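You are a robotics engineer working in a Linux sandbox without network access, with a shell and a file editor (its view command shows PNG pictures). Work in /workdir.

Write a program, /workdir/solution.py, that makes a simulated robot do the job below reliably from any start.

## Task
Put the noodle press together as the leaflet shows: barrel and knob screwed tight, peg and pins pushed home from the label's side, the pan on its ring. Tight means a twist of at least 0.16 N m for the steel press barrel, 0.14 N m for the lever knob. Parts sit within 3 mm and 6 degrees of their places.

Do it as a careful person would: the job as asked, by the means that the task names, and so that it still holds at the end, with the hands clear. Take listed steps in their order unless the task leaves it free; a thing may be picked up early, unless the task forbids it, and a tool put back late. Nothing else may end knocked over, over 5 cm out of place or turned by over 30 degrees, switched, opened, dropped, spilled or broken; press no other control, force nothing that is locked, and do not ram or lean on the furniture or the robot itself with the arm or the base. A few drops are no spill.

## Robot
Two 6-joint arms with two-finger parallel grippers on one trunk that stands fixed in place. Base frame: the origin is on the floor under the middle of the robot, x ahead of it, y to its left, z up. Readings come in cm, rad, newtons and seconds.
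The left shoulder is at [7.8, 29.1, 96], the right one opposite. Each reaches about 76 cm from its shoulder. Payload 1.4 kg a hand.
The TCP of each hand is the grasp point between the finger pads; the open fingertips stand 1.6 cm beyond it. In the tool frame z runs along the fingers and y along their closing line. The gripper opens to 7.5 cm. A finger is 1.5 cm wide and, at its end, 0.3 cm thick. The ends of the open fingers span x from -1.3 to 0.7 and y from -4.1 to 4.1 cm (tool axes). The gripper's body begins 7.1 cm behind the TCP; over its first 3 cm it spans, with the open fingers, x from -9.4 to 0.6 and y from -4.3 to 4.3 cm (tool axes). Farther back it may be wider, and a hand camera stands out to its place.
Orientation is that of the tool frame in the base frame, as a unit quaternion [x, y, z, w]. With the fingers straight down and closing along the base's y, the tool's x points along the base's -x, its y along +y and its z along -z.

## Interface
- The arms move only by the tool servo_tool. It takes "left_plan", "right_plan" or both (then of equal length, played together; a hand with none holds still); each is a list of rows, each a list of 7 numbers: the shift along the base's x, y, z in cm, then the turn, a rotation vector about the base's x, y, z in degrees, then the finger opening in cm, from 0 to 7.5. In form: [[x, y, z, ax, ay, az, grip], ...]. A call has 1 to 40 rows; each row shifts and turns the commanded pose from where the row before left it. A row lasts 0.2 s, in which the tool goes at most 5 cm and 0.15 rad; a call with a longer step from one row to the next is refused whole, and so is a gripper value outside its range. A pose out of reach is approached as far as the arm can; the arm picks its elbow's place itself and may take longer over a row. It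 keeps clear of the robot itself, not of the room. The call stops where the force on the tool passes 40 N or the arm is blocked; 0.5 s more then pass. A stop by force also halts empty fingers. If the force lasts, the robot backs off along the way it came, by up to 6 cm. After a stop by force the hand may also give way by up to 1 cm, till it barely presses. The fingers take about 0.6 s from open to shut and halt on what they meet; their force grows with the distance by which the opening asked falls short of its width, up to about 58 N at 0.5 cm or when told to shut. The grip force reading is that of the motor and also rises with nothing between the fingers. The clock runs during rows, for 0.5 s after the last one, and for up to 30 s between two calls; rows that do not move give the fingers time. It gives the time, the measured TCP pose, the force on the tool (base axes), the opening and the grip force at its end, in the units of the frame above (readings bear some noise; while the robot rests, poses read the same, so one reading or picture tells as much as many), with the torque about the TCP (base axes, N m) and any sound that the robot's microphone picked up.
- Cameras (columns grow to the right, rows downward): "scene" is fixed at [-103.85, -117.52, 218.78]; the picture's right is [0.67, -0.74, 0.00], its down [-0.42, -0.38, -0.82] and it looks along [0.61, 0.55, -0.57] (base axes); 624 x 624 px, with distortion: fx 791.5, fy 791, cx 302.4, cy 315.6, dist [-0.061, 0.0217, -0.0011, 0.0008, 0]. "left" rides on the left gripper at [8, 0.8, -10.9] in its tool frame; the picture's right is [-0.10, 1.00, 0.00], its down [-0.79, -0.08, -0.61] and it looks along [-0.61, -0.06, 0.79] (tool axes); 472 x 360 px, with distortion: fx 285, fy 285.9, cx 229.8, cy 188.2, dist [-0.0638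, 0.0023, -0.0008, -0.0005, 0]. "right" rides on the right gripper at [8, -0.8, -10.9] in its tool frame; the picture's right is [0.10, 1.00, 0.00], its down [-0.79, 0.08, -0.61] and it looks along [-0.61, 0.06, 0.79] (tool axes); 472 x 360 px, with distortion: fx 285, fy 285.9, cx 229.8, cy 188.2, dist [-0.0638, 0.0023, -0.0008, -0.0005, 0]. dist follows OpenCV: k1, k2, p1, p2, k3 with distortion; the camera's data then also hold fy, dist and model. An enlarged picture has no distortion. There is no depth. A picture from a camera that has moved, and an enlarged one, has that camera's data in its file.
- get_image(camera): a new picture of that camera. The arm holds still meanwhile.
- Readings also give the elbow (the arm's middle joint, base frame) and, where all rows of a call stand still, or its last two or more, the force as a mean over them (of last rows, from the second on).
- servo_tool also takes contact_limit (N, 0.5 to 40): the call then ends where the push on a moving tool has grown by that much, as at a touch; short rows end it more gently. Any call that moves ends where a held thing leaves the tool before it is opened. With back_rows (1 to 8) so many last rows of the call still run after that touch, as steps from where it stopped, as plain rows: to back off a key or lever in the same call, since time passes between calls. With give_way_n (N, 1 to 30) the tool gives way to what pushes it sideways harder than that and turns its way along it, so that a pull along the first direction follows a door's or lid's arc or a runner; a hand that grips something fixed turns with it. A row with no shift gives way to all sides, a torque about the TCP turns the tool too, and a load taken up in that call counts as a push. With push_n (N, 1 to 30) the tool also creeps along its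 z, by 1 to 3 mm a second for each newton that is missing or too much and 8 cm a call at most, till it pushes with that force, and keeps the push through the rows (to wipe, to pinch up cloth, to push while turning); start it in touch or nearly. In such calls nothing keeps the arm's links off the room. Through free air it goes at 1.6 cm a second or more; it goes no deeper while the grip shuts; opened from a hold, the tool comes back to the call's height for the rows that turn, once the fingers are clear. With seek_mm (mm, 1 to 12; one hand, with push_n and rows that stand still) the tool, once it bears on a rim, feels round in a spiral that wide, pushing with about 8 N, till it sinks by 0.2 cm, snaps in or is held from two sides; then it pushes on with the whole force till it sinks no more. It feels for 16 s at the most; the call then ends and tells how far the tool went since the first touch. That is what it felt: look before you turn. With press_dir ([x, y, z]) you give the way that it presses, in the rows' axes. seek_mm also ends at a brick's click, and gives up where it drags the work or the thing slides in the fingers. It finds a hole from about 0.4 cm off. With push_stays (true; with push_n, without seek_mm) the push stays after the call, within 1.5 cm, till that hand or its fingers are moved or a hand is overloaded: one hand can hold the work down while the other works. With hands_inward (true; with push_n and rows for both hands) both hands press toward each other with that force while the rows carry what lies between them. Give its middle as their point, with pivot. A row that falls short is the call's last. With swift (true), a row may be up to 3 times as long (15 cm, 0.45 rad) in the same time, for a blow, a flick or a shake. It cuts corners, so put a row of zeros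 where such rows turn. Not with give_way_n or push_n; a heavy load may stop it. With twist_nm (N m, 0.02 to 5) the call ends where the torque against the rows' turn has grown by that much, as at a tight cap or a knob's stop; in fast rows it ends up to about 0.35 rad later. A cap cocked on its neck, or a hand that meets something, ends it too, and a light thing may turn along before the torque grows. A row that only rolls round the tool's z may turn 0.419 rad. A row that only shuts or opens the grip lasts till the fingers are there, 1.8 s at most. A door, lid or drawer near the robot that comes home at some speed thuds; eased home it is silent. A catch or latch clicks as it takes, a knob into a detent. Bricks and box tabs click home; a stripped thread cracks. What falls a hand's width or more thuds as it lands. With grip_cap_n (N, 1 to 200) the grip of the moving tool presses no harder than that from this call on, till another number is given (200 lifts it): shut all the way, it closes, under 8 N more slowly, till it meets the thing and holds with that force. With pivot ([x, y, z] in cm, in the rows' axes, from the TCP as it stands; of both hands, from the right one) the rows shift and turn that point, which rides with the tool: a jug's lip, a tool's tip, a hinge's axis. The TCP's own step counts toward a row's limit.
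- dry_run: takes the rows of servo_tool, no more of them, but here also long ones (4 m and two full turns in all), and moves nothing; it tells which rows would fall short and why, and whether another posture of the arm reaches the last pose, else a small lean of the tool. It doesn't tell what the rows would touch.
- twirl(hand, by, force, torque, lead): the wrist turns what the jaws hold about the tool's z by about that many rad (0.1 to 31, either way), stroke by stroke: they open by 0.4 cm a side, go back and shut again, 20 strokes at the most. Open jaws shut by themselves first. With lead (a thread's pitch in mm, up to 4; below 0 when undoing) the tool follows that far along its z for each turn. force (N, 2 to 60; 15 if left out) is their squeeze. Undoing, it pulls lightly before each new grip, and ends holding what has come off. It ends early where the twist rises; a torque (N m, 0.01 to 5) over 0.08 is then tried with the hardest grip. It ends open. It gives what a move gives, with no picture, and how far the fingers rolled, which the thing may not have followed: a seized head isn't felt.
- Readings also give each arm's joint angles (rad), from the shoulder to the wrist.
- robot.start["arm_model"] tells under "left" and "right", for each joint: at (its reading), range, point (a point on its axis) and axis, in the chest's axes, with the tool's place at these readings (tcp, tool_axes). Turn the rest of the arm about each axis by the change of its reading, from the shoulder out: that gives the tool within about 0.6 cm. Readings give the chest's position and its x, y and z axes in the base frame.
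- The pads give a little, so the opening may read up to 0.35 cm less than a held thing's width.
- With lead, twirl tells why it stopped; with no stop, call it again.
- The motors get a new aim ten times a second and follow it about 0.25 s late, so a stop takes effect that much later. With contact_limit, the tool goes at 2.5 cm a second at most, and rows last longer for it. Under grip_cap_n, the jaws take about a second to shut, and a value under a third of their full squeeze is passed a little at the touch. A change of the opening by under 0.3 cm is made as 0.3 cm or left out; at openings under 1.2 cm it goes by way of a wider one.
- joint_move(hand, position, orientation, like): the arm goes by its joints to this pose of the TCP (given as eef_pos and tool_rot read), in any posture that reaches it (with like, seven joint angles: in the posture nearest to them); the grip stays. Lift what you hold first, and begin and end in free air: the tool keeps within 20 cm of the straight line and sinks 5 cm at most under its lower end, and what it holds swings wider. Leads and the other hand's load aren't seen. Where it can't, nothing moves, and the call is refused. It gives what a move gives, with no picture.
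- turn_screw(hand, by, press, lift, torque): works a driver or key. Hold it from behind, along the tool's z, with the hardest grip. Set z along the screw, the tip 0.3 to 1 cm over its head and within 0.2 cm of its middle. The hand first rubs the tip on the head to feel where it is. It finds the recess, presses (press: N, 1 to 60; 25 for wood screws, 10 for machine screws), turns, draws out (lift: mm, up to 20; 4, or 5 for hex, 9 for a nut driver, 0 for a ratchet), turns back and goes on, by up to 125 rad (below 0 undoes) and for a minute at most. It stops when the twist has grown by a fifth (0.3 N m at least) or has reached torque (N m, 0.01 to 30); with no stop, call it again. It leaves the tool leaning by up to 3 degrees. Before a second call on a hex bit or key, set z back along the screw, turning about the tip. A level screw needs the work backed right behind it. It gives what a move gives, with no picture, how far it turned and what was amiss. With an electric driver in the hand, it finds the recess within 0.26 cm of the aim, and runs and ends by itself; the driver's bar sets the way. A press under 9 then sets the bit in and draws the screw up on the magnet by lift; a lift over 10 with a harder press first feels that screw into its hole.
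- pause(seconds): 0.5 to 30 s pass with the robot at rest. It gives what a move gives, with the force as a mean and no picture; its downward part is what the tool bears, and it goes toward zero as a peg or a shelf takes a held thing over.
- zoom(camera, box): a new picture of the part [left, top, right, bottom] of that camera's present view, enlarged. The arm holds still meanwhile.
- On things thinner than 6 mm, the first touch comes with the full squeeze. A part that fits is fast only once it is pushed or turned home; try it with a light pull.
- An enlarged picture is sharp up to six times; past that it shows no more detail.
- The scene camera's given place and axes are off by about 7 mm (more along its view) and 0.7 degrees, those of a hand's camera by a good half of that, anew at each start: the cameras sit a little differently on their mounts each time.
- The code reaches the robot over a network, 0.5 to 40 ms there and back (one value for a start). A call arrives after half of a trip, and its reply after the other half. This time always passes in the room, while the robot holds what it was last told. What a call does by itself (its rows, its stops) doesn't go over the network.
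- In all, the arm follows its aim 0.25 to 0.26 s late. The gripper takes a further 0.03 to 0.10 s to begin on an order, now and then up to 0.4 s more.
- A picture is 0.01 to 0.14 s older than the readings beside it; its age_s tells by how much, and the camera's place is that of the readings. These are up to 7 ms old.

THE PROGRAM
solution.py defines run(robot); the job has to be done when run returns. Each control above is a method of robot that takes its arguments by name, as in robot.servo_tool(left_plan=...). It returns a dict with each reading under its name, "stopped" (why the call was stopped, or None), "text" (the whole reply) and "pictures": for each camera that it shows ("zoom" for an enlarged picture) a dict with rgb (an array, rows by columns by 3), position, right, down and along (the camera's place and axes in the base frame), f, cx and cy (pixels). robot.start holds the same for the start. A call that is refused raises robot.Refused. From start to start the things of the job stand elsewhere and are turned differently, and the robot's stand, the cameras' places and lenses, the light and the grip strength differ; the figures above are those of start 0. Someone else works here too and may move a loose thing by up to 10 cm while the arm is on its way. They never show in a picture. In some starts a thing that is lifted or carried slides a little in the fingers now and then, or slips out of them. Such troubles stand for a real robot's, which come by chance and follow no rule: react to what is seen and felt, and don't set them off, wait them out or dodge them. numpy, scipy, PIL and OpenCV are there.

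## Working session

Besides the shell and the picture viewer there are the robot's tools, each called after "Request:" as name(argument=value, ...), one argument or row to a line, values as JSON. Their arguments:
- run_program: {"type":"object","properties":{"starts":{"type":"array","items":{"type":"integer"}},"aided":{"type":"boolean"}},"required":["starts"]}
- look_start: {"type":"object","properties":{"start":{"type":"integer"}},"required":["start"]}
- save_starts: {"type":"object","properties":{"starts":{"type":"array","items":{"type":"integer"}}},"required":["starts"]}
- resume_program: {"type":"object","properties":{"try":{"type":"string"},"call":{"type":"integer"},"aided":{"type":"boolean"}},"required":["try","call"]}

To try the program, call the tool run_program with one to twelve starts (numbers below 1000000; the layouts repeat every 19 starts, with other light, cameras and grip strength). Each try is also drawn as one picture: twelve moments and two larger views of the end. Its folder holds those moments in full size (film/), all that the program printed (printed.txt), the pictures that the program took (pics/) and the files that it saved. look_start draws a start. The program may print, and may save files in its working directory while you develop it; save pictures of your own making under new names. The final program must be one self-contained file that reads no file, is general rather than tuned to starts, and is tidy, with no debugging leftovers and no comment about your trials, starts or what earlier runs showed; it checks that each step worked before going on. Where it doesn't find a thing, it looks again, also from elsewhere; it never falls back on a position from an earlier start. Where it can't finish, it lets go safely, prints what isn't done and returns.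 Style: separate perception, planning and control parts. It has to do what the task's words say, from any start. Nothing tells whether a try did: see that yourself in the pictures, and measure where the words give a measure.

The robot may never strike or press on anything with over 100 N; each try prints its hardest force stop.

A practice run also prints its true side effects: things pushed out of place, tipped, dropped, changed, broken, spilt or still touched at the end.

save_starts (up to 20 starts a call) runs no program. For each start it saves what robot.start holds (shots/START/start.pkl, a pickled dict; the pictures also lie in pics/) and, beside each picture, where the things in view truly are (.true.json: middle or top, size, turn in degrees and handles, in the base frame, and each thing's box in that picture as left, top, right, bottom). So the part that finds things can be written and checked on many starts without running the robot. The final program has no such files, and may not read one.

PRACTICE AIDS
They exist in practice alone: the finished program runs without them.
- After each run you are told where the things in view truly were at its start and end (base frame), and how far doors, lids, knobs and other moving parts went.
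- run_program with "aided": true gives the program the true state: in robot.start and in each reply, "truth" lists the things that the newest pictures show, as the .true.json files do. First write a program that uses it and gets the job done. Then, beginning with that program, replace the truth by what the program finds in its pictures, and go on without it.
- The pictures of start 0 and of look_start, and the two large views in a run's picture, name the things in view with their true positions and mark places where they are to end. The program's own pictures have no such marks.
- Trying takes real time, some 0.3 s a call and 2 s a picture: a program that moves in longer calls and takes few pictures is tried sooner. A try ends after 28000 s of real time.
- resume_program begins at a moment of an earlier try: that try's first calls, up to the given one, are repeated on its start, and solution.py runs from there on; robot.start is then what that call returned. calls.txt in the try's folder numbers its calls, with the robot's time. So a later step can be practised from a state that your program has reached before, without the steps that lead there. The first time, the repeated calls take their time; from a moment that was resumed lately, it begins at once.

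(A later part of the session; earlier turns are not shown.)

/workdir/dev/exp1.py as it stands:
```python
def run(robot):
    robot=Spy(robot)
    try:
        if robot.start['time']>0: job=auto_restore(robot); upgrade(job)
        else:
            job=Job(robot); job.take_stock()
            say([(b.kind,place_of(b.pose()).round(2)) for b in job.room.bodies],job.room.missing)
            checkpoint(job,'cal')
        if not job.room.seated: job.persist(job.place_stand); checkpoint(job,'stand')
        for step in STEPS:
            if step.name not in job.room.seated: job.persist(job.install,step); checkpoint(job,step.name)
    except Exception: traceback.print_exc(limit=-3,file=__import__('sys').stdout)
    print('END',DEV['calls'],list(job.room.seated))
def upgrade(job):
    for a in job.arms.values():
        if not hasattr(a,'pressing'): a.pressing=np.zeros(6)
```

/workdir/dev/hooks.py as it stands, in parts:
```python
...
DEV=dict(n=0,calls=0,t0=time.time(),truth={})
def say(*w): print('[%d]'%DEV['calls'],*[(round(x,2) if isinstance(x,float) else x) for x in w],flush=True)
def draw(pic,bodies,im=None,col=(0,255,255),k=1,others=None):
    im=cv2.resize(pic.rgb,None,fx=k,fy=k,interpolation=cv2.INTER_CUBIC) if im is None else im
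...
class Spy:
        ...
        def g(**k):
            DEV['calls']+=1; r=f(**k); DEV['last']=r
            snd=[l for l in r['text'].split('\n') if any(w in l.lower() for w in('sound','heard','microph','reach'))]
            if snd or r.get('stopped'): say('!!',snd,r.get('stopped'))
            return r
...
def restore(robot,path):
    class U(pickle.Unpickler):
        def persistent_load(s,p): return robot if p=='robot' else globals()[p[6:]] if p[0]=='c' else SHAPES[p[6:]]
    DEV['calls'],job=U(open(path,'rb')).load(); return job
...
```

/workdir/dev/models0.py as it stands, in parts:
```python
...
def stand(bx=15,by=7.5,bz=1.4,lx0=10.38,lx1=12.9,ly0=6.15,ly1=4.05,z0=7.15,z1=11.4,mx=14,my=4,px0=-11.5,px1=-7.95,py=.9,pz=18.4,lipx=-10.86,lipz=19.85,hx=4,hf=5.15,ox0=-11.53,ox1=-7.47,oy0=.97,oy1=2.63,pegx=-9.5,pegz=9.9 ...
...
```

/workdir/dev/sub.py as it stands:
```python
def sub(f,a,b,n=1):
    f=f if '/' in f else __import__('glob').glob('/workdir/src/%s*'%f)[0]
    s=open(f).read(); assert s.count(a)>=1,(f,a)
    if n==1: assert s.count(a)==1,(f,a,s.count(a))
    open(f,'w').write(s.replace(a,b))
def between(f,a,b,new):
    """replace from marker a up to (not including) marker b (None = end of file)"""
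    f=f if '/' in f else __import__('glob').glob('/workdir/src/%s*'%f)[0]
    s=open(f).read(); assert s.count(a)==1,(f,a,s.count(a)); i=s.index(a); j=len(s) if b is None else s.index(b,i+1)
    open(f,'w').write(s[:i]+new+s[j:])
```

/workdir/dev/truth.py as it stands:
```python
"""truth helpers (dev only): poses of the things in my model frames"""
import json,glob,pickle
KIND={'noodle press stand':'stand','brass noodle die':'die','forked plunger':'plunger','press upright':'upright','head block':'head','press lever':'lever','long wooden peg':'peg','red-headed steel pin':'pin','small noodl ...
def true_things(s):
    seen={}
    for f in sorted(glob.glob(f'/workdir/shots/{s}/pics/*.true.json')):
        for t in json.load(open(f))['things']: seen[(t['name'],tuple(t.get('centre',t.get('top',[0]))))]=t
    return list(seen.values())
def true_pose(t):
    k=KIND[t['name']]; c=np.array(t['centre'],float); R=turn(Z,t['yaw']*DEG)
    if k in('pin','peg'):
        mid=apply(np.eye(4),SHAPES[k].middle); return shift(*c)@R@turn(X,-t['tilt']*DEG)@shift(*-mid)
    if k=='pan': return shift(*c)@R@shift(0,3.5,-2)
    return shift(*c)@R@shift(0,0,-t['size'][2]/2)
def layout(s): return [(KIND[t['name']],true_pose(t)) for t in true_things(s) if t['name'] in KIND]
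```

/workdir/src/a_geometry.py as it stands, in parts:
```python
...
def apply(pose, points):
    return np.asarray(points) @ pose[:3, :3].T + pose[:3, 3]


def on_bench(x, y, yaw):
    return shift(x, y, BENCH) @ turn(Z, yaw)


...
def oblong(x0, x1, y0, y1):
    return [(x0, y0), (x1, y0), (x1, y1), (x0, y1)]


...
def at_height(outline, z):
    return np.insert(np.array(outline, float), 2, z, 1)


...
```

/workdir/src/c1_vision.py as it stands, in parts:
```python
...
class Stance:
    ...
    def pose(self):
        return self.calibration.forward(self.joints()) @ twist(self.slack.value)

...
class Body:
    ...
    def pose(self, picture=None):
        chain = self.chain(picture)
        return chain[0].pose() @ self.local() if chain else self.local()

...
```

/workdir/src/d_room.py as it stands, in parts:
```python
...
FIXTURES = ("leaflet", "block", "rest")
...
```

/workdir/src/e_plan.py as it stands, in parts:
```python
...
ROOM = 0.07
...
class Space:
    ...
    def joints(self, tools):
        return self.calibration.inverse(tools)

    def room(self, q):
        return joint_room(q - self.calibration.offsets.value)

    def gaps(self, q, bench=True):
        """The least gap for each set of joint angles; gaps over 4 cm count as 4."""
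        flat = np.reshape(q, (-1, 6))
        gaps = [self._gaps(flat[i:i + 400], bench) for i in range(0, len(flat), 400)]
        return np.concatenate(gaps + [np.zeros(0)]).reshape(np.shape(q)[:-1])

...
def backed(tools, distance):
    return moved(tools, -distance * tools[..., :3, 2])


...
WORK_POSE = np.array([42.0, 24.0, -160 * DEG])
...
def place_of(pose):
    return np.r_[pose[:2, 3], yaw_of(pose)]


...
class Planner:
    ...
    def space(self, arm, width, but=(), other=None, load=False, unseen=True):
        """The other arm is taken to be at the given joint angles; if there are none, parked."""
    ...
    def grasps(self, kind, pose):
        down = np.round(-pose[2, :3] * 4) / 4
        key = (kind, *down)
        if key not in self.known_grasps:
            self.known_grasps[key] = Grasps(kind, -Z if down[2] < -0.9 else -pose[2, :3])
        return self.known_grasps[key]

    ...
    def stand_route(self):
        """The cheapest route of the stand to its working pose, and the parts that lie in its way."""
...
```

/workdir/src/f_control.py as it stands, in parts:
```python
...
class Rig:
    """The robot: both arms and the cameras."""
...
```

Request:
run_program(
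  starts=[0,1,3,9,12,14,16,17],
)

```text
start 0: the program ran to its end; ended at 374 s after 178 calls; force stops 0; side effects: none; picture: runs/022_start0/film.png
truly, at the start (base frame, cm): noodle press stand middle [52.9, 15.2, 83.9], turned -87.0 degrees; brass noodle die middle [61.3, 42.9, 75.2], turned -36.0 degrees; forked plunger middle [52.4, 40.0, 79.0], turned 163.0 degrees; press upright middle [55.1, -18.6, 82.5], turned 0.0 degrees; press upright middle [36.4, 24.6, 82.5], turned -130.0 degrees; head block middle [34.7, 3.2, 74.9], turned -87.0 degrees; press lever middle [28.0, 31.1, 75.3], turned 93.0 degrees; long wooden peg middle [29.9, 10.4, 74.6], turned -104.0 degrees; red-headed steel pin middle [30.4, -24.8, 74.6], turned -137.0 degrees; red-headed steel pin middle [56.5, -25.8, 74.6], turned 82.0 degrees; small noodle pan middle [44.7, 57.0, 76.0], turned -162.0 degrees; steel press barrel middle [38.3, 40.7, 76.5], turned 119.0 degrees; lever knob middle [63.6, -7.6, 75.7], turned -87.0 degrees; pin rest middle [34.5, -10.0, 75.0], turned -90.0 degrees; slotted block middle [52.0, -7.0, 75.3], turned -90.0 degrees
truly, at the end (base frame, cm): noodle press stand middle [41.9, 23.1, 83.9], turned -160.0 degrees; brass noodle die middle [61.3, 42.9, 75.2], turned -36.0 degrees; forked plunger middle [52.4, 40.0, 79.0], turned 163.0 degrees; press upright middle [55.1, -18.6, 82.5], turned 0.0 degrees; head block middle [35.4, 57.0, 74.9], turned -22.0 degrees; press lever middle [28.4, 68.0, 75.3], turned -90.0 degrees; long wooden peg middle [42.3, -10.2, 74.6], turned -157.0 degrees; red-headed steel pin middle [30.4, -24.8, 74.6], turned -137.0 degrees; red-headed steel pin middle [56.5, -25.8, 74.6], turned 82.0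 degrees; small noodle pan middle [44.7, 57.0, 76.0], turned -162.0 degrees; steel press barrel middle [38.3, 40.7, 76.5], turned 119.0 degrees; lever knob middle [63.6, -7.6, 75.7], turned -87.0 degrees
75985524508311, 80) [-0.05 -0.03  0.08  0.    0.03 -0.01]
[127] refind peg 0.7 105 [ 0.01 -0.1  -0.01]
[127] route [51.71 15.34 -1.53] 19 []
[129] refind stand 0.68 280 [0.05 0.13 0.  ]
[132] grip stand left 1.78 [ 0.02 -0.05  0.05 -0.    0.   -0.  ]
[133] drag lag [-0.06  0.42 -0.08  0.01  0.   -0.01] 1.78
[134] refind stand 0.61 237 [-0.04  0.03  0.01]
[135] drag lag [-0.01  0.26  0.04 -0.01 -0.   -0.02] 1.78
[136] refind stand 0.64 225 [-0.01 -0.12 -0.  ]
[140] refind stand 0.67 286 [-0.02 -0.25  0.  ]
[140] route [48.08 15.54 -1.64] 16 []
[142] refind stand 0.67 309 [0.01 0.04 0.  ]
[146] grip stand left 1.78 [-0.05 -0.01  0.01 -0.    0.   -0.  ]
[147] drag lag [-0.4   0.28  0.2   0.02  0.01 -0.06] 1.87
[148] refind stand 0.59 263 [0.22 0.17 0.05]
[149] drag lag [ 0.59  1.04 -0.11  0.03 -0.02 -0.03] 1.83
[150] refind stand 0.51 252 [ 0.29  0.74 -0.03]
[151] drag lag [ 0.89  1.15 -0.1   0.02 -0.04 -0.02] 1.8
[152] refind stand 0.37 244 [ 0.72  0.42 -0.  ]
[152] refind stand 0.37 248 [ 0.72  0.43 -0.  ]
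[155] TROUBLE the stand is not where it was
[156] search ['stand'] 3
[172] found [('pin', array([ 27.87, -23.38,  -2.36]), np.float64(1.0)), ('barrel', array([37.1 , 40.85, -0.07]), np.float64(1.0))]
[172] CHECKPOINT stand real 400 s
[172] fetch die left 3.25 [ 0.38  0.66 -0.64]
[173] TROUBLE no room for the left arm
[174] fetch die left 3.25 [ 0.38  0.66 -0.64]
[174] TROUBLE no room for the left arm
[175] fetch die left 3.25 [ 0.38  0.66 -0.64]
[175] TROUBLE no room for the left arm
[176] fetch die left 3.25 [ 0.38  0.66 -0.64]
[176] TROUBLE no room for the left arm
[177] fetch die left 3.25 [ 0.38  0.66 -0.64]
[177] TROUBLE no room for the left arm
[178] fetch die left 3.25 [ 0.38  0.66 -0.64]
[178] TROUBLE no room for the left arm
Traceback (most recent call last):
  File "solution.py", line 1433, in path
    return find_path(space, arm.joints(), goal, tries=120)
  File "solution.py", line 1190, in find_path
    raise Stuck("no room for the %s arm" % space.hand)
<run_path>.Stuck: no room for the left arm

During handling of the above exception, another exception occurred:

Traceback (most recent call last):
  File "solution.py", line 1939, in go
    corners = self.planner.path(arm, q, other.joints())
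  File "solution.py", line 1435, in path
    return find_path(space, arm.joints(), goal, margin=1.2)
  File "solution.py", line 1190, in find_path
    raise Stuck("no room for the %s arm" % space.hand)
<run_path>.Stuck: no room for the left arm
END 178 []

start 1: the program ran to its end; ended at 236 s after 105 calls; force stops 0; side effects: none; picture: runs/022_start1/film.png
truly, at the start (base frame, cm): noodle press stand middle [54.1, 26.9, 83.9], turned 94.0 degrees; brass noodle die middle [31.6, 51.6, 75.2], turned -62.0 degrees; forked plunger middle [60.4, 7.5, 79.0], turned 64.0 degrees; press upright middle [31.9, -4.3, 82.5], turned -28.0 degrees; press upright middle [65.6, -12.3, 82.5], turned -102.0 degrees; head block middle [67.7, 1.0, 74.9], turned -164.0 degrees; press lever middle [34.5, 22.0, 75.3], turned -109.0 degrees; long wooden peg middle [44.8, 1.9, 74.6], turned 5.0 degrees; red-headed steel pin middle [55.4, -13.0, 74.6], turned -114.0 degrees; red-headed steel pin middle [49.3, -20.5, 74.6], turned -123.0 degrees; small noodle pan middle [59.0, 62.0, 76.0], turned 5.0 degrees; steel press barrel middle [44.6, 49.3, 76.5], turned -71.0 degrees; lever knob middle [40.3, -18.2, 75.7], turned -148.0 degrees; pin rest middle [39.5, -5.0, 75.0], turned -90.0 degrees; slotted block middle [57.0, -2.0, 75.3], turned -90.0 degrees
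truly, at the end (base frame, cm): noodle press stand middle [58.9, 29.8, 83.9], turned 95.0 degrees; brass noodle die middle [31.6, 51.6, 75.2], turned -62.0 degrees; forked plunger middle [60.4, 7.5, 79.0], turned 64.0 degrees; press upright middle [31.9, -4.3, 82.5], turned -28.0 degrees; press upright middle [65.6, -12.3, 82.5], turned -102.0 degrees; head block middle [67.7, 1.0, 74.9], turned -164.0 degrees; press lever middle [34.5, 22.0, 75.3], turned -109.0 degrees; long wooden peg middle [44.8, 1.9, 74.6], turned 5.0 degrees; red-headed steel pin middle [55.4, -13.0, 74.6], turned -114.0 degrees; red-headed steel pin middle [49.3, -20.5, 74.6], turned -123.0 degrees; small noodle pan middle [59.0, 62.0, 76.0], turned 5.0 degrees; steel press barrel middle [44.6, 49.3, 76.5], turned -71.0 degrees; lever knob middle [40.3, -18.2, 75.7], turned -148.0 degrees
[63] calibrated [0.71 0.65 0.7  0.74 0.64 0.69 0.75 0.71 0.73 0.68 0.74 0.71]
[63] survey anew
[100] [('stand', array([59.  , 30.2 ,  1.66])), ('leaflet', array([84.98, 17.68, -1.52])), ('pan', array([58.51, 66.12,  0.09])), ('lever', array([34.63, 22.29, -1.9 ])), ('block', array([57.24, -1.65,  1.57])), ('rest', array([39.74, -4.74,  1.57])), ('upright', array([ 65.9 , -11.94,   1.39])), ('upright', array([32.14, -4.01,  2.66])), ('plunger', array([60.59,  7.85,  1.11])), ('head', array([67.98,  1.44,  0.28])), ('die', array([31.63, 51.89,  1.02])), ('knob', array([ 40.56, -17.98,   0.03])), ('peg', array([45.24, -1.14,  0.09])), ('pin', array([ 53.93, -11.9 ,  -1.99])), ('pin', array([ 48.09, -19.11,  -2.08])), ('barrel', array([44.58, 49.53, -0.01]))] []
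[100] CHECKPOINT cal real 240 s
[100] TROUBLE no route for the stand
[101] TROUBLE no route for the stand
[102] TROUBLE no route for the stand
[103] TROUBLE no route for the stand
[104] TROUBLE no route for the stand
[105] TROUBLE no route for the stand
Traceback (most recent call last):
  File "solution.py", line 2370, in persist
    return action(*arguments)
  File "solution.py", line 2157, in place_stand
    places, blocking = self.planner.stand_route()
                       ~~~~~~~~~~~~~~~~~~~~~~~~^^
  File "solution.py", line 1698, in stand_route
    raise Stuck("no route for the stand")
<run_path>.Stuck: no route for the stand
END 105 []

start 3: the program ran to its end; ended at 177 s after 68 calls; force stops 0; side effects: none; picture: runs/022_start3/film.png
truly, at the start (base frame, cm): noodle press stand middle [55.5, 28.0, 83.9], turned -90.0 degrees; brass noodle die middle [36.5, 18.5, 75.2], turned -77.0 degrees; forked plunger middle [68.1, 19.8, 79.0], turned 118.0 degrees; press upright middle [69.3, 3.5, 82.5], turned -97.0 degrees; press upright middle [31.9, 8.1, 82.5], turned 28.0 degrees; head block middle [54.7, -10.1, 74.9], turned -9.0 degrees; press lever middle [43.8, 26.5, 75.3], turned -84.0 degrees; long wooden peg middle [46.8, -6.8, 74.6], turned 14.0 degrees; red-headed steel pin middle [39.0, 0.0, 75.6], turned -90.0 degrees; red-headed steel pin middle [32.6, -10.9, 74.6], turned -98.0 degrees; small noodle pan middle [48.6, 65.1, 76.0], turned 111.0 degrees; steel press barrel middle [38.1, 50.5, 76.5], turned 31.0 degrees; lever knob middle [40.3, -13.6, 75.7], turned -7.0 degrees; pin rest middle [39.5, 0.0, 75.0], turned -90.0 degrees; slotted block middle [57.0, 3.0, 75.3], turned -90.0 degrees
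truly, at the end (base frame, cm): noodle press stand middle [55.5, 28.0, 83.9], turned -90.0 degrees; brass noodle die middle [36.5, 18.5, 75.2], turned -77.0 degrees; forked plunger middle [68.1, 19.8, 79.0], turned 118.0 degrees; press upright middle [69.3, 3.5, 82.5], turned -97.0 degrees; press upright middle [31.9, 8.1, 82.5], turned 28.0 degrees; head block middle [54.7, -10.1, 74.9], turned -9.0 degrees; press lever middle [43.8, 26.5, 75.3], turned -84.0 degrees; long wooden peg middle [46.8, -6.8, 74.6], turned 14.0 degrees; red-headed steel pin middle [39.0, 0.0, 75.6], turned -90.0 degrees; small noodle pan middle [48.6, 65.1, 76.0], turned 111.0 degrees; steel press barrel middle [38.1, 50.5, 76.5], turned 31.0 degrees; noodle press leaflet middle [84.4, 24.0, 87.3], turned -94.0 degrees; slotted block middle [57.0, 3.0, 75.3], turned -90.0 degrees; pin rest middle [39.5, 0.0, 75.0], turned -90.0 degrees
[63] calibrated [0.67 0.71 0.67 0.65 0.64 0.68 0.78 0.68 0.54 0.76 0.73 0.7 ]
[63] [('stand', array([55.5 , 28.36, -1.57])), ('leaflet', array([84.63, 24.56, -1.62])), ('pan', array([44.83, 64.04,  1.94])), ('lever', array([43.83, 26.76, -1.47])), ('block', array([57.13,  3.36,  1.58])), ('rest', array([39.64,  0.25,  1.58])), ('upright', array([32.03,  8.3 ,  0.5 ])), ('upright', array([69.41,  3.93,  1.46])), ('plunger', array([68.17, 20.22,  2.07])), ('head', array([54.98, -9.79, -0.15])), ('die', array([36.54, 18.76,  0.76])), ('knob', array([ 40.53, -13.42,   0.04])), ('peg', array([47.86, -9.73,  0.26])), ('pin', array([37.31,  0.23, -1.57])), ('pin', array([ 30.93, -10.44,  -1.66])), ('barrel', array([37.93, 50.79,  0.02]))] []
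[63] CHECKPOINT cal real 203 s
[63] TROUBLE no route for the stand
[64] TROUBLE no route for the stand
[65] TROUBLE no route for the stand
[66] TROUBLE no route for the stand
[67] TROUBLE no route for the stand
[68] TROUBLE no route for the stand
Traceback (most recent call last):
  File "solution.py", line 2370, in persist
    return action(*arguments)
  File "solution.py", line 2157, in place_stand
    places, blocking = self.planner.stand_route()
                       ~~~~~~~~~~~~~~~~~~~~~~~~^^
  File "solution.py", line 1698, in stand_route
    raise Stuck("no route for the stand")
<run_path>.Stuck: no route for the stand
END 68 []

start 9: the program ran to its end; ended at 174 s after 68 calls; force stops 0; side effects: none; picture: runs/022_start9/film.png
truly, at the start (base frame, cm): noodle press stand middle [54.4, 28.2, 83.9], turned -91.0 degrees; brass noodle die middle [58.7, 52.4, 75.2], turned -169.0 degrees; forked plunger middle [41.3, 37.8, 79.0], turned -4.0 degrees; press upright middle [69.9, 16.9, 82.5], turned 119.0 degrees; press upright middle [68.6, 23.1, 82.5], turned -12.0 degrees; head block middle [53.1, -12.0, 74.9], turned 174.0 degrees; press lever middle [36.4, 55.6, 75.3], turned 81.0 degrees; long wooden peg middle [46.5, -14.6, 74.6], turned -12.0 degrees; red-headed steel pin middle [33.7, -14.1, 74.6], turned 108.0 degrees; red-headed steel pin middle [33.7, -5.1, 74.6], turned -165.0 degrees; small noodle pan middle [54.1, 71.3, 76.0], turned -75.0 degrees; steel press barrel middle [66.9, 55.2, 76.5], turned 18.0 degrees; lever knob middle [34.3, 20.0, 75.7], turned 87.0 degrees; pin rest middle [39.5, 0.0, 75.0], turned -90.0 degrees; slotted block middle [57.0, 3.0, 75.3], turned -90.0 degrees
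truly, at the end (base frame, cm): noodle press stand middle [54.4, 28.2, 83.9], turned -91.0 degrees; brass noodle die middle [58.7, 52.4, 75.2], turned -169.0 degrees; forked plunger middle [41.3, 37.8, 79.0], turned -4.0 degrees; press upright middle [69.9, 16.9, 82.5], turned 119.0 degrees; press upright middle [68.6, 23.1, 82.5], turned -12.0 degrees; head block middle [53.1, -12.0, 74.9], turned 174.0 degrees; press lever middle [36.4, 55.6, 75.3], turned 81.0 degrees; long wooden peg middle [46.5, -14.6, 74.6], turned -12.0 degrees; red-headed steel pin middle [33.7, -14.1, 74.6], turned 108.0 degrees; red-headed steel pin middle [33.7, -5.1, 74.6], turned -165.0 degrees; small noodle pan middle [54.1, 71.3, 76.0], turned -75.0 degrees; steel press barrel middle [66.9, 55.2, 76.5], turned 18.0 degrees; lever knob middle [34.3, 20.0, 75.7], turned 87.0 degrees; pin rest middle [39.5, 0.0, 75.0], turned -90.0 degrees; slotted block middle [57.0, 3.0, 75.3], turned -90.0 degrees
[63] calibrated [0.73 0.71 0.7  0.67 0.69 0.73 0.77 0.7  0.71 0.76 0.7  0.71]
[63] [('stand', array([55.09, 28.14, -1.58])), ('leaflet', array([86.8 , 27.01, -1.56])), ('pan', array([58.14, 72.1 , -1.29])), ('lever', array([36.93, 55.42,  1.42])), ('block', array([57.73,  2.92,  1.58])), ('rest', array([40.21, -0.14,  1.57])), ('upright', array([69.28, 23.08, -0.18])), ('upright', array([70.61, 16.86,  2.07])), ('plunger', array([41.91, 37.75, -0.06])), ('head', array([ 53.89, -12.1 ,  -0.1 ])), ('die', array([59.27, 52.38,  0.23])), ('knob', array([34.98, 19.84, -0.35])), ('peg', array([ 46.55, -17.96,  -0.21])), ('pin', array([ 36.23, -13.68,   1.91])), ('pin', array([33.85, -3.44, -2.91])), ('barrel', array([67.47, 55.12,  0.03]))] []
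[63] CHECKPOINT cal real 199 s
[63] TROUBLE no route for the stand
[64] TROUBLE no route for the stand
[65] TROUBLE no route for the stand
[66] TROUBLE no route for the stand
[67] TROUBLE no route for the stand
[68] TROUBLE no route for the stand
Traceback (most recent call last):
  File "solution.py", line 2370, in persist
    return action(*arguments)
  File "solution.py", line 2157, in place_stand
    places, blocking = self.planner.stand_route()
                       ~~~~~~~~~~~~~~~~~~~~~~~~^^
  File "solution.py", line 1698, in stand_route
    raise Stuck("no route for the stand")
<run_path>.Stuck: no route for the stand
END 68 []

start 12: the program ran to its end; ended at 177 s after 68 calls; force stops 0; side effects: none; picture: runs/022_start12/film.png
truly, at the start (base frame, cm): noodle press stand middle [50.5, 18.0, 83.9], turned -90.0 degrees; brass noodle die middle [28.8, 38.2, 75.2], turned -154.0 degrees; forked plunger middle [39.3, 27.8, 79.0], turned -13.0 degrees; press upright middle [63.7, -0.9, 82.5], turned -150.0 degrees; press upright middle [66.0, 14.2, 82.5], turned -99.0 degrees; head block middle [64.5, -24.5, 74.9], turned -14.0 degrees; press lever middle [30.3, 18.9, 75.3], turned -102.0 degrees; long wooden peg middle [39.0, 17.5, 74.6], turned -171.0 degrees; red-headed steel pin middle [44.7, -24.1, 74.6], turned -43.0 degrees; red-headed steel pin middle [27.1, -5.4, 74.6], turned -123.0 degrees; small noodle pan middle [53.7, 45.9, 76.0], turned -20.0 degrees; steel press barrel middle [38.9, 50.2, 76.5], turned 56.0 degrees; lever knob middle [26.4, -18.4, 75.7], turned 130.0 degrees; pin rest middle [34.5, -10.0, 75.0], turned -90.0 degrees; slotted block middle [52.0, -7.0, 75.3], turned -90.0 degrees
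truly, at the end (base frame, cm): noodle press stand middle [50.5, 18.0, 83.9], turned -90.0 degrees; brass noodle die middle [28.8, 38.2, 75.2], turned -154.0 degrees; forked plunger middle [39.3, 27.8, 79.0], turned -13.0 degrees; press upright middle [63.7, -0.9, 82.5], turned -150.0 degrees; press upright middle [66.0, 14.2, 82.5], turned -99.0 degrees; head block middle [64.5, -24.5, 74.9], turned -14.0 degrees; press lever middle [30.3, 18.9, 75.3], turned -102.0 degrees; long wooden peg middle [39.0, 17.5, 74.6], turned -171.0 degrees; red-headed steel pin middle [44.7, -24.1, 74.6], turned -43.0 degrees; red-headed steel pin middle [27.1, -5.4, 74.6], turned -123.0 degrees; small noodle pan middle [53.7, 45.9, 76.0], turned -20.0 degrees; steel press barrel middle [38.9, 50.2, 76.5], turned 56.0 degrees; lever knob middle [26.4, -18.4, 75.7], turned 130.0 degrees; noodle press leaflet middle [80.3, 8.9, 87.3], turned -93.0 degrees; slotted block middle [52.0, -7.0, 75.3], turned -90.0 degrees
[63] calibrated [0.71 0.75 0.68 0.67 0.7  0.66 0.74 0.71 0.74 0.65 0.72 0.74]
[63] [('stand', array([50.1 , 17.98, -1.57])), ('leaflet', array([80.2 ,  8.87, -1.63])), ('pan', array([54.61, 49.43, -0.36])), ('lever', array([29.87, 18.86, -1.77])), ('block', array([51.58, -7.03,  1.57])), ('rest', array([ 34.04, -10.02,   1.57])), ('upright', array([63.31, -0.93,  0.52])), ('upright', array([65.6 , 14.13,  1.41])), ('plunger', array([38.93, 27.83, -0.23])), ('head', array([ 64.05, -24.57,   2.9 ])), ('die', array([28.41, 38.23,  0.46])), ('knob', array([ 25.92, -18.4 ,   0.23])), ('peg', array([38.09, 20.82, -2.98])), ('pin', array([25.07, -4.36, -2.1 ])), ('pin', array([ 42.99, -25.6 ,  -0.77])), ('barrel', array([38.57, 50.28,  0.  ]))] []
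[63] CHECKPOINT cal real 169 s
[63] TROUBLE no route for the stand
[64] TROUBLE no route for the stand
[65] TROUBLE no route for the stand
[66] TROUBLE no route for the stand
[67] TROUBLE no route for the stand
[68] TROUBLE no route for the stand
Traceback (most recent call last):
  File "solution.py", line 2370, in persist
    return action(*arguments)
  File "solution.py", line 2157, in place_stand
    places, blocking = self.planner.stand_route()
                       ~~~~~~~~~~~~~~~~~~~~~~~~^^
  File "solution.py", line 1698, in stand_route
    raise Stuck("no route for the stand")
<run_path>.Stuck: no route for the stand
END 68 []

start 14: the program ran to its end; ended at 1922 s after 903 calls; force stops 0; side effects: none; picture: runs/022_start14/film.png
truly, at the start (base frame, cm): noodle press stand middle [48.1, 32.6, 83.9], turned 0.0 degrees; brass noodle die middle [35.3, 65.5, 75.2], turned -70.0 degrees; forked plunger middle [46.0, 57.3, 79.0], turned 173.0 degrees; press upright middle [43.0, 14.5, 82.5], turned -179.0 degrees; press upright middle [51.6, 19.3, 82.5], turned 9.0 degrees; head block middle [61.0, 12.1, 74.9], turned 9.0 degrees; press lever middle [50.0, 48.2, 75.3], turned 16.0 degrees; long wooden peg middle [31.7, 10.8, 74.6], turned -85.0 degrees; red-headed steel pin middle [46.5, -7.2, 74.6], turned -69.0 degrees; red-headed steel pin middle [46.0, -15.0, 74.6], turned 38.0 degrees; small noodle pan middle [50.2, 74.4, 76.0], turned 110.0 degrees; steel press barrel middle [30.8, 46.1, 76.5], turned 177.0 degrees; lever knob middle [65.1, -9.6, 75.7], turned 42.0 degrees; pin rest middle [29.5, 0.0, 75.0], turned -90.0 degrees; slotted block middle [47.0, 3.0, 75.3], turned -90.0 degrees
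truly, at the end (base frame, cm): noodle press stand middle [41.4, 23.8, 83.9], turned -162.0 degrees; brass noodle die middle [37.6, 22.5, 85.9], turned -103.0 degrees; forked plunger middle [37.6, 22.5, 90.0], turned -162.0 degrees; press upright middle [53.7, 21.4, 82.2], turned -162.0 degrees; press upright middle [26.7, 75.2, 82.5], turned 89.0 degrees; head block middle [61.0, 12.1, 74.9], turned 9.0 degrees; press lever middle [35.9, -26.6, 75.3], turned -45.0 degrees; long wooden peg middle [35.4, -2.9, 74.6], turned 0.0 degrees; red-headed steel pin middle [46.5, -7.2, 74.6], turned -69.0 degrees; red-headed steel pin middle [46.0, -15.0, 74.6], turned 38.0 degrees; small noodle pan middle [50.2, 74.4, 76.0], turned 110.0 degrees; steel press barrel middle [37.6, 22.5, 89.0], turned -74.0 degrees; lever knob middle [65.1, -9.6, 75.7], turned 42.0 degrees; mugwort tea box middle [42.0, -91.5, 77.5], turned -90.0 degrees
ht'] 3
[591] found [('pin', array([ 47.5 , -16.17,   0.59]), np.float64(1.0)), ('barrel', array([38.04, 22.91,  1.89]), np.float64(1.0))]
[591] search ['upright'] 4
[609] found [('pin', array([ 47.5 , -16.17,   0.59]), np.float64(1.0)), ('barrel', array([38.04, 22.91,  1.89]), np.float64(1.0))]
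[609] search ['upright'] 9
[647] found [('pin', array([ 47.5 , -16.17,   0.59]), np.float64(1.0)), ('barrel', array([38.04, 22.91,  1.89]), np.float64(1.0))]
[647] search ['upright'] 9
[685] found [('pin', array([ 47.5 , -16.17,   0.59]), np.float64(1.0)), ('barrel', array([38.04, 22.91,  1.89]), np.float64(1.0))]
[685] TROUBLE can't find the upright
[686] search ['upright'] 3
[700] found [('pin', array([ 47.5 , -16.17,   0.59]), np.float64(1.0)), ('barrel', array([38.04, 22.91,  1.89]), np.float64(1.0))]
[700] search ['upright'] 4
[718] found [('pin', array([ 47.5 , -16.17,   0.59]), np.float64(1.0)), ('barrel', array([38.04, 22.91,  1.89]), np.float64(1.0))]
[718] search ['upright'] 9
[756] found [('pin', array([ 47.5 , -16.17,   0.59]), np.float64(1.0)), ('barrel', array([38.04, 22.91,  1.89]), np.float64(1.0))]
[756] search ['upright'] 9
[794] found [('pin', array([ 47.5 , -16.17,   0.59]), np.float64(1.0)), ('barrel', array([38.04, 22.91,  1.89]), np.float64(1.0))]
[794] TROUBLE can't find the upright
[795] search ['upright'] 3
[809] found [('pin', array([ 47.5 , -16.17,   0.59]), np.float64(1.0)), ('barrel', array([38.04, 22.91,  1.89]), np.float64(1.0))]
[809] search ['upright'] 4
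[827] found [('pin', array([ 47.5 , -16.17,   0.59]), np.float64(1.0)), ('barrel', array([38.04, 22.91,  1.89]), np.float64(1.0))]
[827] search ['upright'] 9
[865] found [('pin', array([ 47.5 , -16.17,   0.59]), np.float64(1.0)), ('barrel', array([38.04, 22.91,  1.89]), np.float64(1.0))]
[865] search ['upright'] 9
[903] found [('pin', array([ 47.5 , -16.17,   0.59]), np.float64(1.0)), ('barrel', array([38.04, 22.91,  1.89]), np.float64(1.0))]
[903] TROUBLE can't find the upright
Traceback (most recent call last):
  File "solution.py", line 2470, in run
    if step.name not in job.room.seated: job.persist(job.install,step); checkpoint(job,step.name)
                                         ~~~~~~~~~~~^^^^^^^^^^^^^^^^^^
  File "solution.py", line 2369, in persist
    self.search()
    ~~~~~~~~~~~^^
  File "solution.py", line 2045, in search
    raise Stuck("can't find the " + " and the ".join(room.missing))
<run_path>.Stuck: can't find the upright
END 903 ['die', 'barrel', 'plunger']

start 16: the program ran to its end; ended at 857 s after 343 calls; force stops 0; side effects: np die is still touched; picture: runs/022_start16/film.png
truly, at the start (base frame, cm): noodle press stand middle [51.2, 23.5, 83.9], turned 40.0 degrees; brass noodle die middle [33.8, 50.8, 75.2], turned 117.0 degrees; forked plunger middle [27.9, 65.5, 79.0], turned -18.0 degrees; press upright middle [30.0, -20.6, 82.5], turned -173.0 degrees; press upright middle [48.9, -8.7, 82.5], turned -163.0 degrees; head block middle [49.6, -20.5, 74.9], turned -47.0 degrees; press lever middle [31.2, 24.8, 75.3], turned -92.0 degrees; long wooden peg middle [28.1, -8.2, 74.6], turned -176.0 degrees; red-headed steel pin middle [27.5, 18.6, 74.6], turned 1.0 degrees; red-headed steel pin middle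 [41.8, -14.4, 74.6], turned 13.0 degrees; small noodle pan middle [63.2, 60.3, 76.0], turned 48.0 degrees; steel press barrel middle [44.3, 44.6, 76.5], turned 78.0 degrees; lever knob middle [70.3, -6.9, 75.7], turned 176.0 degrees; pin rest middle [34.5, -5.0, 75.0], turned -90.0 degrees; slotted block middle [52.0, -2.0, 75.3], turned -90.0 degrees
truly, at the end (base frame, cm): noodle press stand middle [41.0, 23.8, 83.9], turned -157.0 degrees; brass noodle die middle [35.9, 23.4, 87.3], turned -73.0 degrees; forked plunger middle [27.9, 65.5, 79.0], turned -18.0 degrees; press upright middle [30.0, -20.6, 82.5], turned -173.0 degrees; press upright middle [48.9, -8.7, 82.5], turned -163.0 degrees; press lever middle [45.5, 54.5, 75.3], turned 158.0 degrees; long wooden peg middle [28.1, -8.2, 74.6], turned -176.0 degrees; red-headed steel pin middle [41.1, 62.0, 74.6], turned 68.0 degrees; red-headed steel pin middle [41.8, -14.4, 74.6], turned 13.0 degrees; small noodle pan middle [63.2, 60.3, 76.0], turned 48.0 degrees; steel press barrel middle [35.1, 42.3, 76.5], turned 80.0 degrees; lever knob middle [70.3, -6.9, 75.7], turned 176.0 degrees; pin rest middle [34.5, -5.0, 75.0], turned -90.0 degrees; slotted block middle [52.0, -2.0, 75.3], turned -90.0 degrees; noodle press leaflet middle [81.0, 18.4, 87.3], turned -89.0 degrees
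 3.2 at [ 0.03 -0.23  0.73] [-3.15  0.38 25.8 ] F [-2.2   1.15 11.31]
[272] push 6.1 at [ 0.06 -0.22  0.71] [-3.2   0.39 25.98] F [-1.86 -1.38 11.8 ]
[273] push 8.9 at [ 0.06 -0.22  0.69] [-3.19  0.36 26.2 ] F [-2.25 -0.78 16.3 ]
[274] push 11.6 at [ 0.07 -0.24  0.67] [-3.31  0.38 26.29] F [-0.33 -2.91 17.5 ]
[275] push 12.0 at [ 0.08 -0.23  0.67] [-3.31  0.4  26.43] F [-1.43 -0.91 17.9 ]
[275] inserted die short by 0.67
[286] measure [(0.76, 485), (0.71, 418)] stand [-0.   -0.08  0.07 -0.    0.   -0.  ] part [ 0.04 -0.01  0.01  0.    0.01 -0.  ] slack [ 0.03 -0.05 -0.06  0.   -0.    0.  ] guides [0. 0. 0.]
[286] miss [-0.68  1.87 -0.03] [  2.89  -0.99 -24.15]
[297] measure [(0.78, 448), (0.72, 424)] stand [0.01 0.05 0.14 0.   0.   0.  ] part [ 0.01  0.01 -0.01 -0.   -0.   -0.  ] slack [-0.04  0.02 -0.03  0.   -0.   -0.  ] guides [0. 0. 0.]
[297] miss [-0.73  1.71 -0.03] [  3.8    0.46 -24.2 ]
[308] measure [(0.76, 485), (0.72, 419)] stand [ 0.05 -0.04  0.1  -0.    0.   -0.  ] part [ 0.02 -0.02 -0.01  0.   -0.   -0.  ] slack [-0.03 -0.05 -0.06  0.   -0.   -0.  ] guides [0. 0. 0.]
[308] miss [-0.8   1.86 -0.08] [  3.19  -0.54 -24.08]
[309] push 0.0 at [ 0.24 -0.45  0.91] [-3.52  0.34 24.85] F [ 3.09 -5.77  2.69]
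[310] push 3.8 at [ 0.26 -0.45  0.9 ] [-3.84  0.06 25.33] F [ 3.57 -4.67  7.39]
[310] inserted die short by 0.9
[321] measure [(0.77, 450), (0.72, 423)] stand [-0.   -0.06  0.18 -0.    0.    0.  ] part [-0.02  0.03 -0.01 -0.   -0.   -0.  ] slack [-0.05 -0.04 -0.13  0.   -0.   -0.  ] guides [0. 0. 0.]
[321] miss [-0.86  1.77 -0.1 ] [  3.61   0.55 -24.21]
[332] measure [(0.77, 455), (0.72, 417)] stand [ 0.03  0.08  0.13 -0.    0.   -0.  ] part [-0.02 -0.02  0.01  0.   -0.   -0.  ] slack [-0.05 -0.06 -0.04  0.   -0.   -0.  ] guides [0. 0. 0.]
[332] miss [-0.8   1.68 -0.16] [  2.65  -0.76 -23.82]
[343] measure [(0.77, 448), (0.71, 422)] stand [-0.04  0.02  0.14 -0.    0.   -0.  ] part [ 0.01 -0.   -0.   -0.   -0.    0.  ] slack [-0.04 -0.02 -0.04  0.   -0.   -0.  ] guides [0. 0. 0.]
[343] miss [-0.79  1.75 -0.16] [  3.72   0.41 -24.15]
Traceback (most recent call last):
  File "solution.py", line 2470, in run
    if step.name not in job.room.seated: job.persist(job.install,step); checkpoint(job,step.name)
                                         ~~~~~~~~~~~^^^^^^^^^^^^^^^^^^
  File "solution.py", line 2370, in persist
    return action(*arguments)
  File "solution.py", line 2348, in install
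    raise RuntimeError("short")
RuntimeError: short
END 343 []

start 17: the program ran to its end; ended at 171 s after 68 calls; force stops 0; side effects: none; picture: runs/022_start17/film.png
truly, at the start (base frame, cm): noodle press stand middle [51.9, 7.3, 83.9], turned -105.0 degrees; brass noodle die middle [29.3, 29.5, 75.2], turned -165.0 degrees; forked plunger middle [31.4, 36.9, 79.0], turned -175.0 degrees; press upright middle [28.5, -13.1, 82.5], turned 62.0 degrees; press upright middle [51.6, -31.0, 82.5], turned -9.0 degrees; head block middle [68.3, -23.8, 74.9], turned -154.0 degrees; press lever middle [32.8, 8.3, 75.3], turned -111.0 degrees; long wooden peg middle [27.2, -21.8, 74.6], turned -31.0 degrees; red-headed steel pin middle [65.7, -14.0, 74.6], turned -41.0 degrees; red-headed steel pin middle [58.7, -34.0, 74.6], turned 132.0 degrees; small noodle pan middle [61.9, 44.1, 76.0], turned 33.0 degrees; steel press barrel middle [38.5, 40.5, 76.5], turned 74.0 degrees; lever knob middle [38.1, -37.5, 75.7], turned 179.0 degrees; pin rest middle [34.5, -20.0, 75.0], turned -90.0 degrees; slotted block middle [52.0, -17.0, 75.3], turned -90.0 degrees
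truly, at the end (base frame, cm): noodle press stand middle [51.9, 7.3, 83.9], turned -105.0 degrees; brass noodle die middle [29.3, 29.5, 75.2], turned -165.0 degrees; forked plunger middle [31.4, 36.9, 79.0], turned -175.0 degrees; press upright middle [28.5, -13.1, 82.5], turned 62.0 degrees; press upright middle [51.6, -31.0, 82.5], turned -9.0 degrees; head block middle [68.3, -23.8, 74.9], turned -154.0 degrees; press lever middle [32.8, 8.3, 75.3], turned -111.0 degrees; long wooden peg middle [27.2, -21.8, 74.6], turned -31.0 degrees; red-headed steel pin middle [58.7, -34.0, 74.6], turned 132.0 degrees; small noodle pan middle [61.9, 44.1, 76.0], turned 33.0 degrees; steel press barrel middle [38.5, 40.5, 76.5], turned 74.0 degrees; lever knob middle [38.1, -37.5, 75.7], turned 179.0 degrees; noodle press leaflet middle [80.1, 7.2, 87.3], turned -91.0 degrees; pin rest middle [34.5, -20.0, 75.0], turned -90.0 degrees
[63] calibrated [0.61 0.72 0.7  0.69 0.63 0.69 0.69 0.74 0.74 0.73 0.66 0.67]
[63] [('stand', array([51.06,  6.99, -1.84])), ('leaflet', array([79.42,  6.79, -1.59])), ('pan', array([59.21, 46.86,  0.55])), ('lever', array([31.91,  8.11, -1.95])), ('block', array([ 51.03, -17.31,   1.57])), ('rest', array([ 33.48, -20.22,   1.57])), ('upright', array([ 27.48, -13.32,   1.08])), ('upright', array([ 50.56, -31.27,   2.99])), ('plunger', array([30.66, 36.71,  0.06])), ('head', array([ 67.34, -24.15,   0.45])), ('die', array([28.56, 29.29,  0.26])), ('knob', array([ 37.04, -37.76,   0.27])), ('peg', array([ 24.36, -24.81,  -0.54])), ('pin', array([ 59.09, -33.15,   2.35])), ('pin', array([ 63.51, -15.77,  -0.71])), ('barrel', array([37.85, 40.24, -0.01]))] []
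[63] CHECKPOINT cal real 167 s
[63] TROUBLE no route for the stand
[64] TROUBLE no route for the stand
[65] TROUBLE no route for the stand
[66] TROUBLE no route for the stand
[67] TROUBLE no route for the stand
[68] TROUBLE no route for the stand
Traceback (most recent call last):
  File "solution.py", line 2370, in persist
    return action(*arguments)
  File "solution.py", line 2157, in place_stand
    places, blocking = self.planner.stand_route()
                       ~~~~~~~~~~~~~~~~~~~~~~~~^^
  File "solution.py", line 1698, in stand_route
    raise Stuck("no route for the stand")
<run_path>.Stuck: no route for the stand
END 68 []
```

```bash
cd /workdir && python3 - <<'E'
exec(open('dev/sub.py').read())
sub('dev/hooks.py',"""def say(*w): print('[%d]'%DEV['calls'],*[(round(x,2) if isinstance(x,float) else x) for x in w],flush=True)""",
"""def say(*w):
    with open(DEV.get('log','log.txt'),'a') as f: print('[%d]'%DEV['calls'],*[(round(x,2) if isinstance(x,float) else x) for x in w],file=f)""")
sub('dev/exp1.py',"except Exception: traceback.print_exc(limit=-3,file=__import__('sys').stdout)","except Exception as e: say(traceback.format_exc()); print(repr(e))")
sub('dev/exp1.py',"list(job.room.seated))","len(job.room.seated))")
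E
cat > dev/off.py <<'E'
"""offline: exec the sources + hooks; ck(path) restores a checkpoint"""
import glob as _g
for _f in sorted(_g.glob('/workdir/src/*.py')): exec(compile(open(_f).read(),_f,'exec'))
exec(open('/workdir/dev/hooks.py').read()); DEV['log']='/dev/stdout'; Rig.play=_play; fit=_fit
def ck(run,name): return restore(None,'/workdir/runs/%s/ck_%s.pkl'%(run,name))
def plan_map(job,extra=(),k=7):
    """top view: x up, y left"""
    im=np.full((90*k,150*k,3),255,np.uint8); P=lambda p:np.round(np.c_[(90-p[:,1])*k,(100-p[:,0])*k]).astype(np.int32)
    for p in P(job.room.off_bench): cv2.circle(im,tuple(p),1,(150,150,150),-1)
    for b in job.room.bodies:
        for h in b.shape.hulls: cv2.polylines(im,[cv2.convexHull(P(apply(b.pose(),h)))],True,(0,0,200) if b.kind in FIXTURES else (0,0,0))
    for pl in extra: cv2.polylines(im,[P(apply(on_bench(*pl),at_height(oblong(-15,15,-7.5,7.5),0)))],True,(0,160,0))
    return im
E
cat > /tmp/r1.py <<'E'
exec(open('/workdir/dev/off.py').read())
for s in (1,3,9,12,17):
    job=ck('022_start%d'%s,'cal'); pl=job.planner; n=[0,0]
    st=pl.strokes
    def strokes(p,**k):
        r=st(p,**k); n[0]+=1; n[1]+=r is not None; DEV['p']=p; return r
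    pl.strokes=strokes
    try: pl.stand_route()
    except Stuck as e: print(s,e,n)
    start=place_of(job.room.stand.pose()); g=pl.grasps('stand',np.eye(4)); u=np.flatnonzero(g.poses[:,2,2]<-.6)
    for name,place in(('start',start),('end',WORK_POSE)):
      for arm in job.arms.values():
        tools=on_bench(*place)@g.poses[u]; sp=pl.space(arm,4,[job.room.stand]); q=sp.joints(tools); qb=sp.joints(backed(tools,5.5))
        ok=(sp.room(q)>.13)&(sp.room(qb)>ROOM)
        print('  ',name,arm.hand,ok.sum(),np.minimum(sp.gaps(q[ok]),sp.gaps(qb[ok])).round(1))
E
python3 /tmp/r1.py; grep -v "^\[.*\] \(push\|miss\)" runs/022_start16/printed.txt | cut -c1-200 | sed -n '/CHECKPOINT stand/,$p' | head -12; grep -A3 -m1 "miss" runs/022_start16/printed.txt | cut -c1-200
```

```text
1 no route for the stand [0, 0]
   start left 0 []
   start right 0 []
   end left 5 [4. 4. 4. 4. 4.]
   end right 0 []
3 no route for the stand [0, 0]
   start left 0 []
   start right 0 []
   end left 5 [4. 4. 4. 4. 4.]
   end right 0 []
9 no route for the stand [0, 0]
   start left 0 []
   start right 0 []
   end left 5 [4. 4. 4. 4. 4.]
   end right 0 []
12 no route for the stand [40, 0]
   start left 0 []
   start right 0 []
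   end left 5 [4. 4. 4. 4. 4.]
   end right 0 []
17 no route for the stand [40, 0]
   start left 0 []
   start right 0 []
   end left 5 [4. 4. 4. 4. 4.]
   end right 0 []
[148] CHECKPOINT stand real 348 s
[148] fetch die left 2.22 [ 0.17 -0.   -0.98]
[150] refind die 0.68 258 [0.17 0.22 0.01]
[156] grip die left 4.8 [ 0.25  0.19  0.19  0.01 -0.01 -0.01]
[157] line up die inf
[162] measure [(0.77, 508), (0.74, 424)] stand [-0.12  0.01  0.16  0.    0.    0.  ] part [ 0.03 -0.02 -0.11 -0.    0.    0.  ] slack [ 0.05 -0.   -0.07  0.   -0.    0.  ] guides [0. 0. 0.]
[173] measure [(0.76, 487), (0.71, 423)] stand [ 0.03 -0.    0.11  0.    0.   -0.  ] part [-0.02  0.01  0.01 -0.   -0.01 -0.  ] slack [ 0.04 -0.04 -0.09  0.   -0.    0.  ] guides [0. 0. 0.]
[184] measure [(0.77, 446), (0.71, 422)] stand [-0.01 -0.01  0.15  0.    0.    0.  ] part [ 0.    0.    0.01 -0.    0.   -0.  ] slack [ 0.03 -0.01 -0.1   0.   -0.   -0.  ] guides [0. 0. 0.]
[195] measure [(0.77, 485), (0.72, 425)] stand [-0.01 -0.05  0.14 -0.    0.   -0.  ] part [-0.01  0.01 -0.01 -0.    0.   -0.  ] slack [ 0.04 -0.03 -0.14  0.   -0.    0.  ] guides [0. 0. 0.]
[197] inserted die short by 0.8
[209] measure [(0.77, 453), (0.7, 421)] stand [ 0.05 -0.    0.16 -0.    0.   -0.  ] part [ 0.02 -0.04 -0.01  0.    0.   -0.  ] slack [ 0.   -0.   -0.15  0.   -0.    0.  ] guides [0. 0. 0.]
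[220] measure [(0.77, 456), (0.71, 424)] stand [0.01 0.08 0.14 0.   0.   0.  ] part [ 0.01  0.01 -0.01 -0.   -0.    0.  ] slack [-0.01 -0.01 -0.07  0.   -0.   -0.  ] guides [0. 0. 0.]
[173] miss [-0.93  1.84 -0.23] [  3.98   0.36 -24.23]
[184] measure [(0.77, 446), (0.71, 422)] stand [-0.01 -0.01  0.15  0.    0.    0.  ] part [ 0.    0.    0.01 -0.    0.   -0.  ] slack [ 0.03 -0.01 -0.1   0.   -0.   -0.  ] guides [0. 0. 0.]
[184] miss [-0.7   1.73 -0.13] [  4.61  -0.03 -23.81]
[195] measure [(0.77, 485), (0.72, 425)] stand [-0.01 -0.05  0.14 -0.    0.   -0.  ] part [-0.01  0.01 -0.01 -0.    0.   -0.  ] slack [ 0.04 -0.03 -0.14  0.   -0.    0.  ] guides [0. 0. 0.]
```

```bash
cd /workdir && cut -c1-170 runs/022_start14/printed.txt | sed -n '/CHECKPOINT die/,/CHECKPOINT barrel/p' | grep -v measure; cut -c1-200 runs/022_start14/printed.txt | sed -n '/CHECKPOINT plunger/,/search/p' | head -50
```

```text
[234] CHECKPOINT die real 498 s
[234] fetch barrel left 1.51 [ 0.  0. -1.]
[236] refind barrel 0.72 248 [ 0.1   0.04 -0.  ]
[239] grip barrel left 4.41 [ 0.06  0.03  0.11 -0.    0.   -0.  ]
[240] line up barrel 1.01
[248] miss [ 0.02 -0.02 -0.04] [ 0.26 -0.1   0.18]
[249] range -0.2 3.9
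[250] down at [ 0.02 -0.06  0.77] roll 0.000 F [-0.2 -0.3  1.7] T [0.01 0.07 0.05] w 4.41
[252] stroke at [0.06 0.21 0.55] roll 3.887 F [ 4.8 -2.9  3.3] T [0.16 0.   0.07] w 4.41
[259] stroke at [0.14 0.34 0.12] roll 3.882 F [ 3.4 -1.1  1. ] T [0.07 0.   0.1 ] w 4.47
[266] stroke at [0.15 0.28 0.13] roll 3.885 F [ 4.4 -0.6  1.9] T [0.   0.03 0.13] w 4.55
[273] stroke at [0.11 0.24 0.2 ] roll 3.881 F [ 3.7 -1.7  2.2] T [-0.04 -0.04  0.1 ] w 4.55
[279] halted at [-0.32  0.47  0.29] roll 2.524 F [0.2 0.7 1.5] T [-0.07  0.12 -0.08] w 4.41
[280] torque 0.30 at [-0.33  0.47  0.34] roll 2.515 F [-3.51  0.94  0.9 ] T [0.01 0.06 0.03] w 4.41
[281] torque 0.45 at [-0.32  0.4   0.35] roll 2.531 F [-1.73  0.9   2.36] T [0.   0.15 0.11] w 4.41
[282] torque 0.60 at [-0.3   0.53  0.32] roll 2.527 F [-3.62 -0.31  2.98] T [-0.09  0.1   0.08] w 4.41
[283] torque 0.75 at [-0.3   0.42  0.32] roll 2.533 F [-4.3   0.69  2.89] T [-0.1   0.13  0.13] w 4.41
[284] torque 0.90 at [-0.29  0.44  0.32] roll 2.538 F [-4.5   0.76  2.69] T [-0.08  0.05  0.25] w 4.41
[289] halted at [ 1.49  1.9  -0.22] roll 0.782 F [-0.7  0.9 -0.8] T [-0.02  0.04 -0.01] w 0.0
[290] torque 0.30 at [ 1.56  1.93 -0.16] roll 0.791 F [0.9  0.6  0.91] T [0.02 0.   0.05] w 0.0
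[291] torque 0.45 at [ 1.5   1.97 -0.25] roll 0.803 F [-0.08  1.19  2.31] T [-0.03  0.07  0.06] w 0.0
[292] torque 0.60 at [ 1.5   2.01 -0.29] roll 0.815 F [-0.14  1.12  1.88] T [0.03 0.08 0.1 ] w 0.0
[293] torque 0.75 at [ 1.47  2.04 -0.32] roll 0.830 F [4.1  0.66 0.45] T [0.04 0.04 0.02] w 0.0
[294] torque 0.90 at [ 1.41  2.03 -0.2 ] roll 0.851 F [-0.88  1.45 -2.24] T [ 0.   -0.02  0.08] w 0.0
[299] halted at [-0.03  0.46  0.31] roll 0.039 F [-1.  -0.6  1.3] T [ 0.08 -0.3   0.07] w 4.41
[300] torque 0.30 at [-0.02  0.44  0.38] roll 0.039 F [ 1.28 -0.07  3.58] T [ 0.05 -0.18  0.15] w 4.41
[301] torque 0.45 at [-0.04  0.45  0.34] roll 0.041 F [-2.48  0.24  4.29] T [-0.05 -0.21  0.34] w 4.41
[302] torque 0.60 at [-0.04  0.45  0.34] roll 0.041 F [-3.19  0.46  4.75] T [-0.07 -0.2   0.32] w 4.41
[303] torque 0.75 at [-0.04  0.45  0.34] roll 0.042 F [-1.77 -0.14  5.07] T [-0.02 -0.23  0.51] w 4.41
[309] CHECKPOINT barrel real 889 s
[340] CHECKPOINT plunger real 1005 s
[340] fetch first upright left 1.25 [-0.5   0.   -0.87]
[342] refind upright 0.83 237 [0.04 0.02 0.01]
[345] grip upright left 1.57 [-0.02 -0.04  0.05 -0.   -0.   -0.  ]
[346] line up first upright 0.69
[350] measure [(0.62, 354), (0.52, 428)] stand [ 0.05  0.15 -0.1  -0.   -0.    0.  ] part [-0.82 -0.01  0.02  0.01  0.01  0.  ] slack [ 0.03  0.13  0.    0.   -0.    0.01] guides [0. 0. 0.]
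[357] !! ['heard: thud'] stopped in row 2 (left hand): the held thing left the tool; the commanded pose is now the measured one
[357] TROUBLE stopped in row 2 (left hand): the held thing left the tool; the commanded pose is now the measured one
[358] search ['upright'] 3
```

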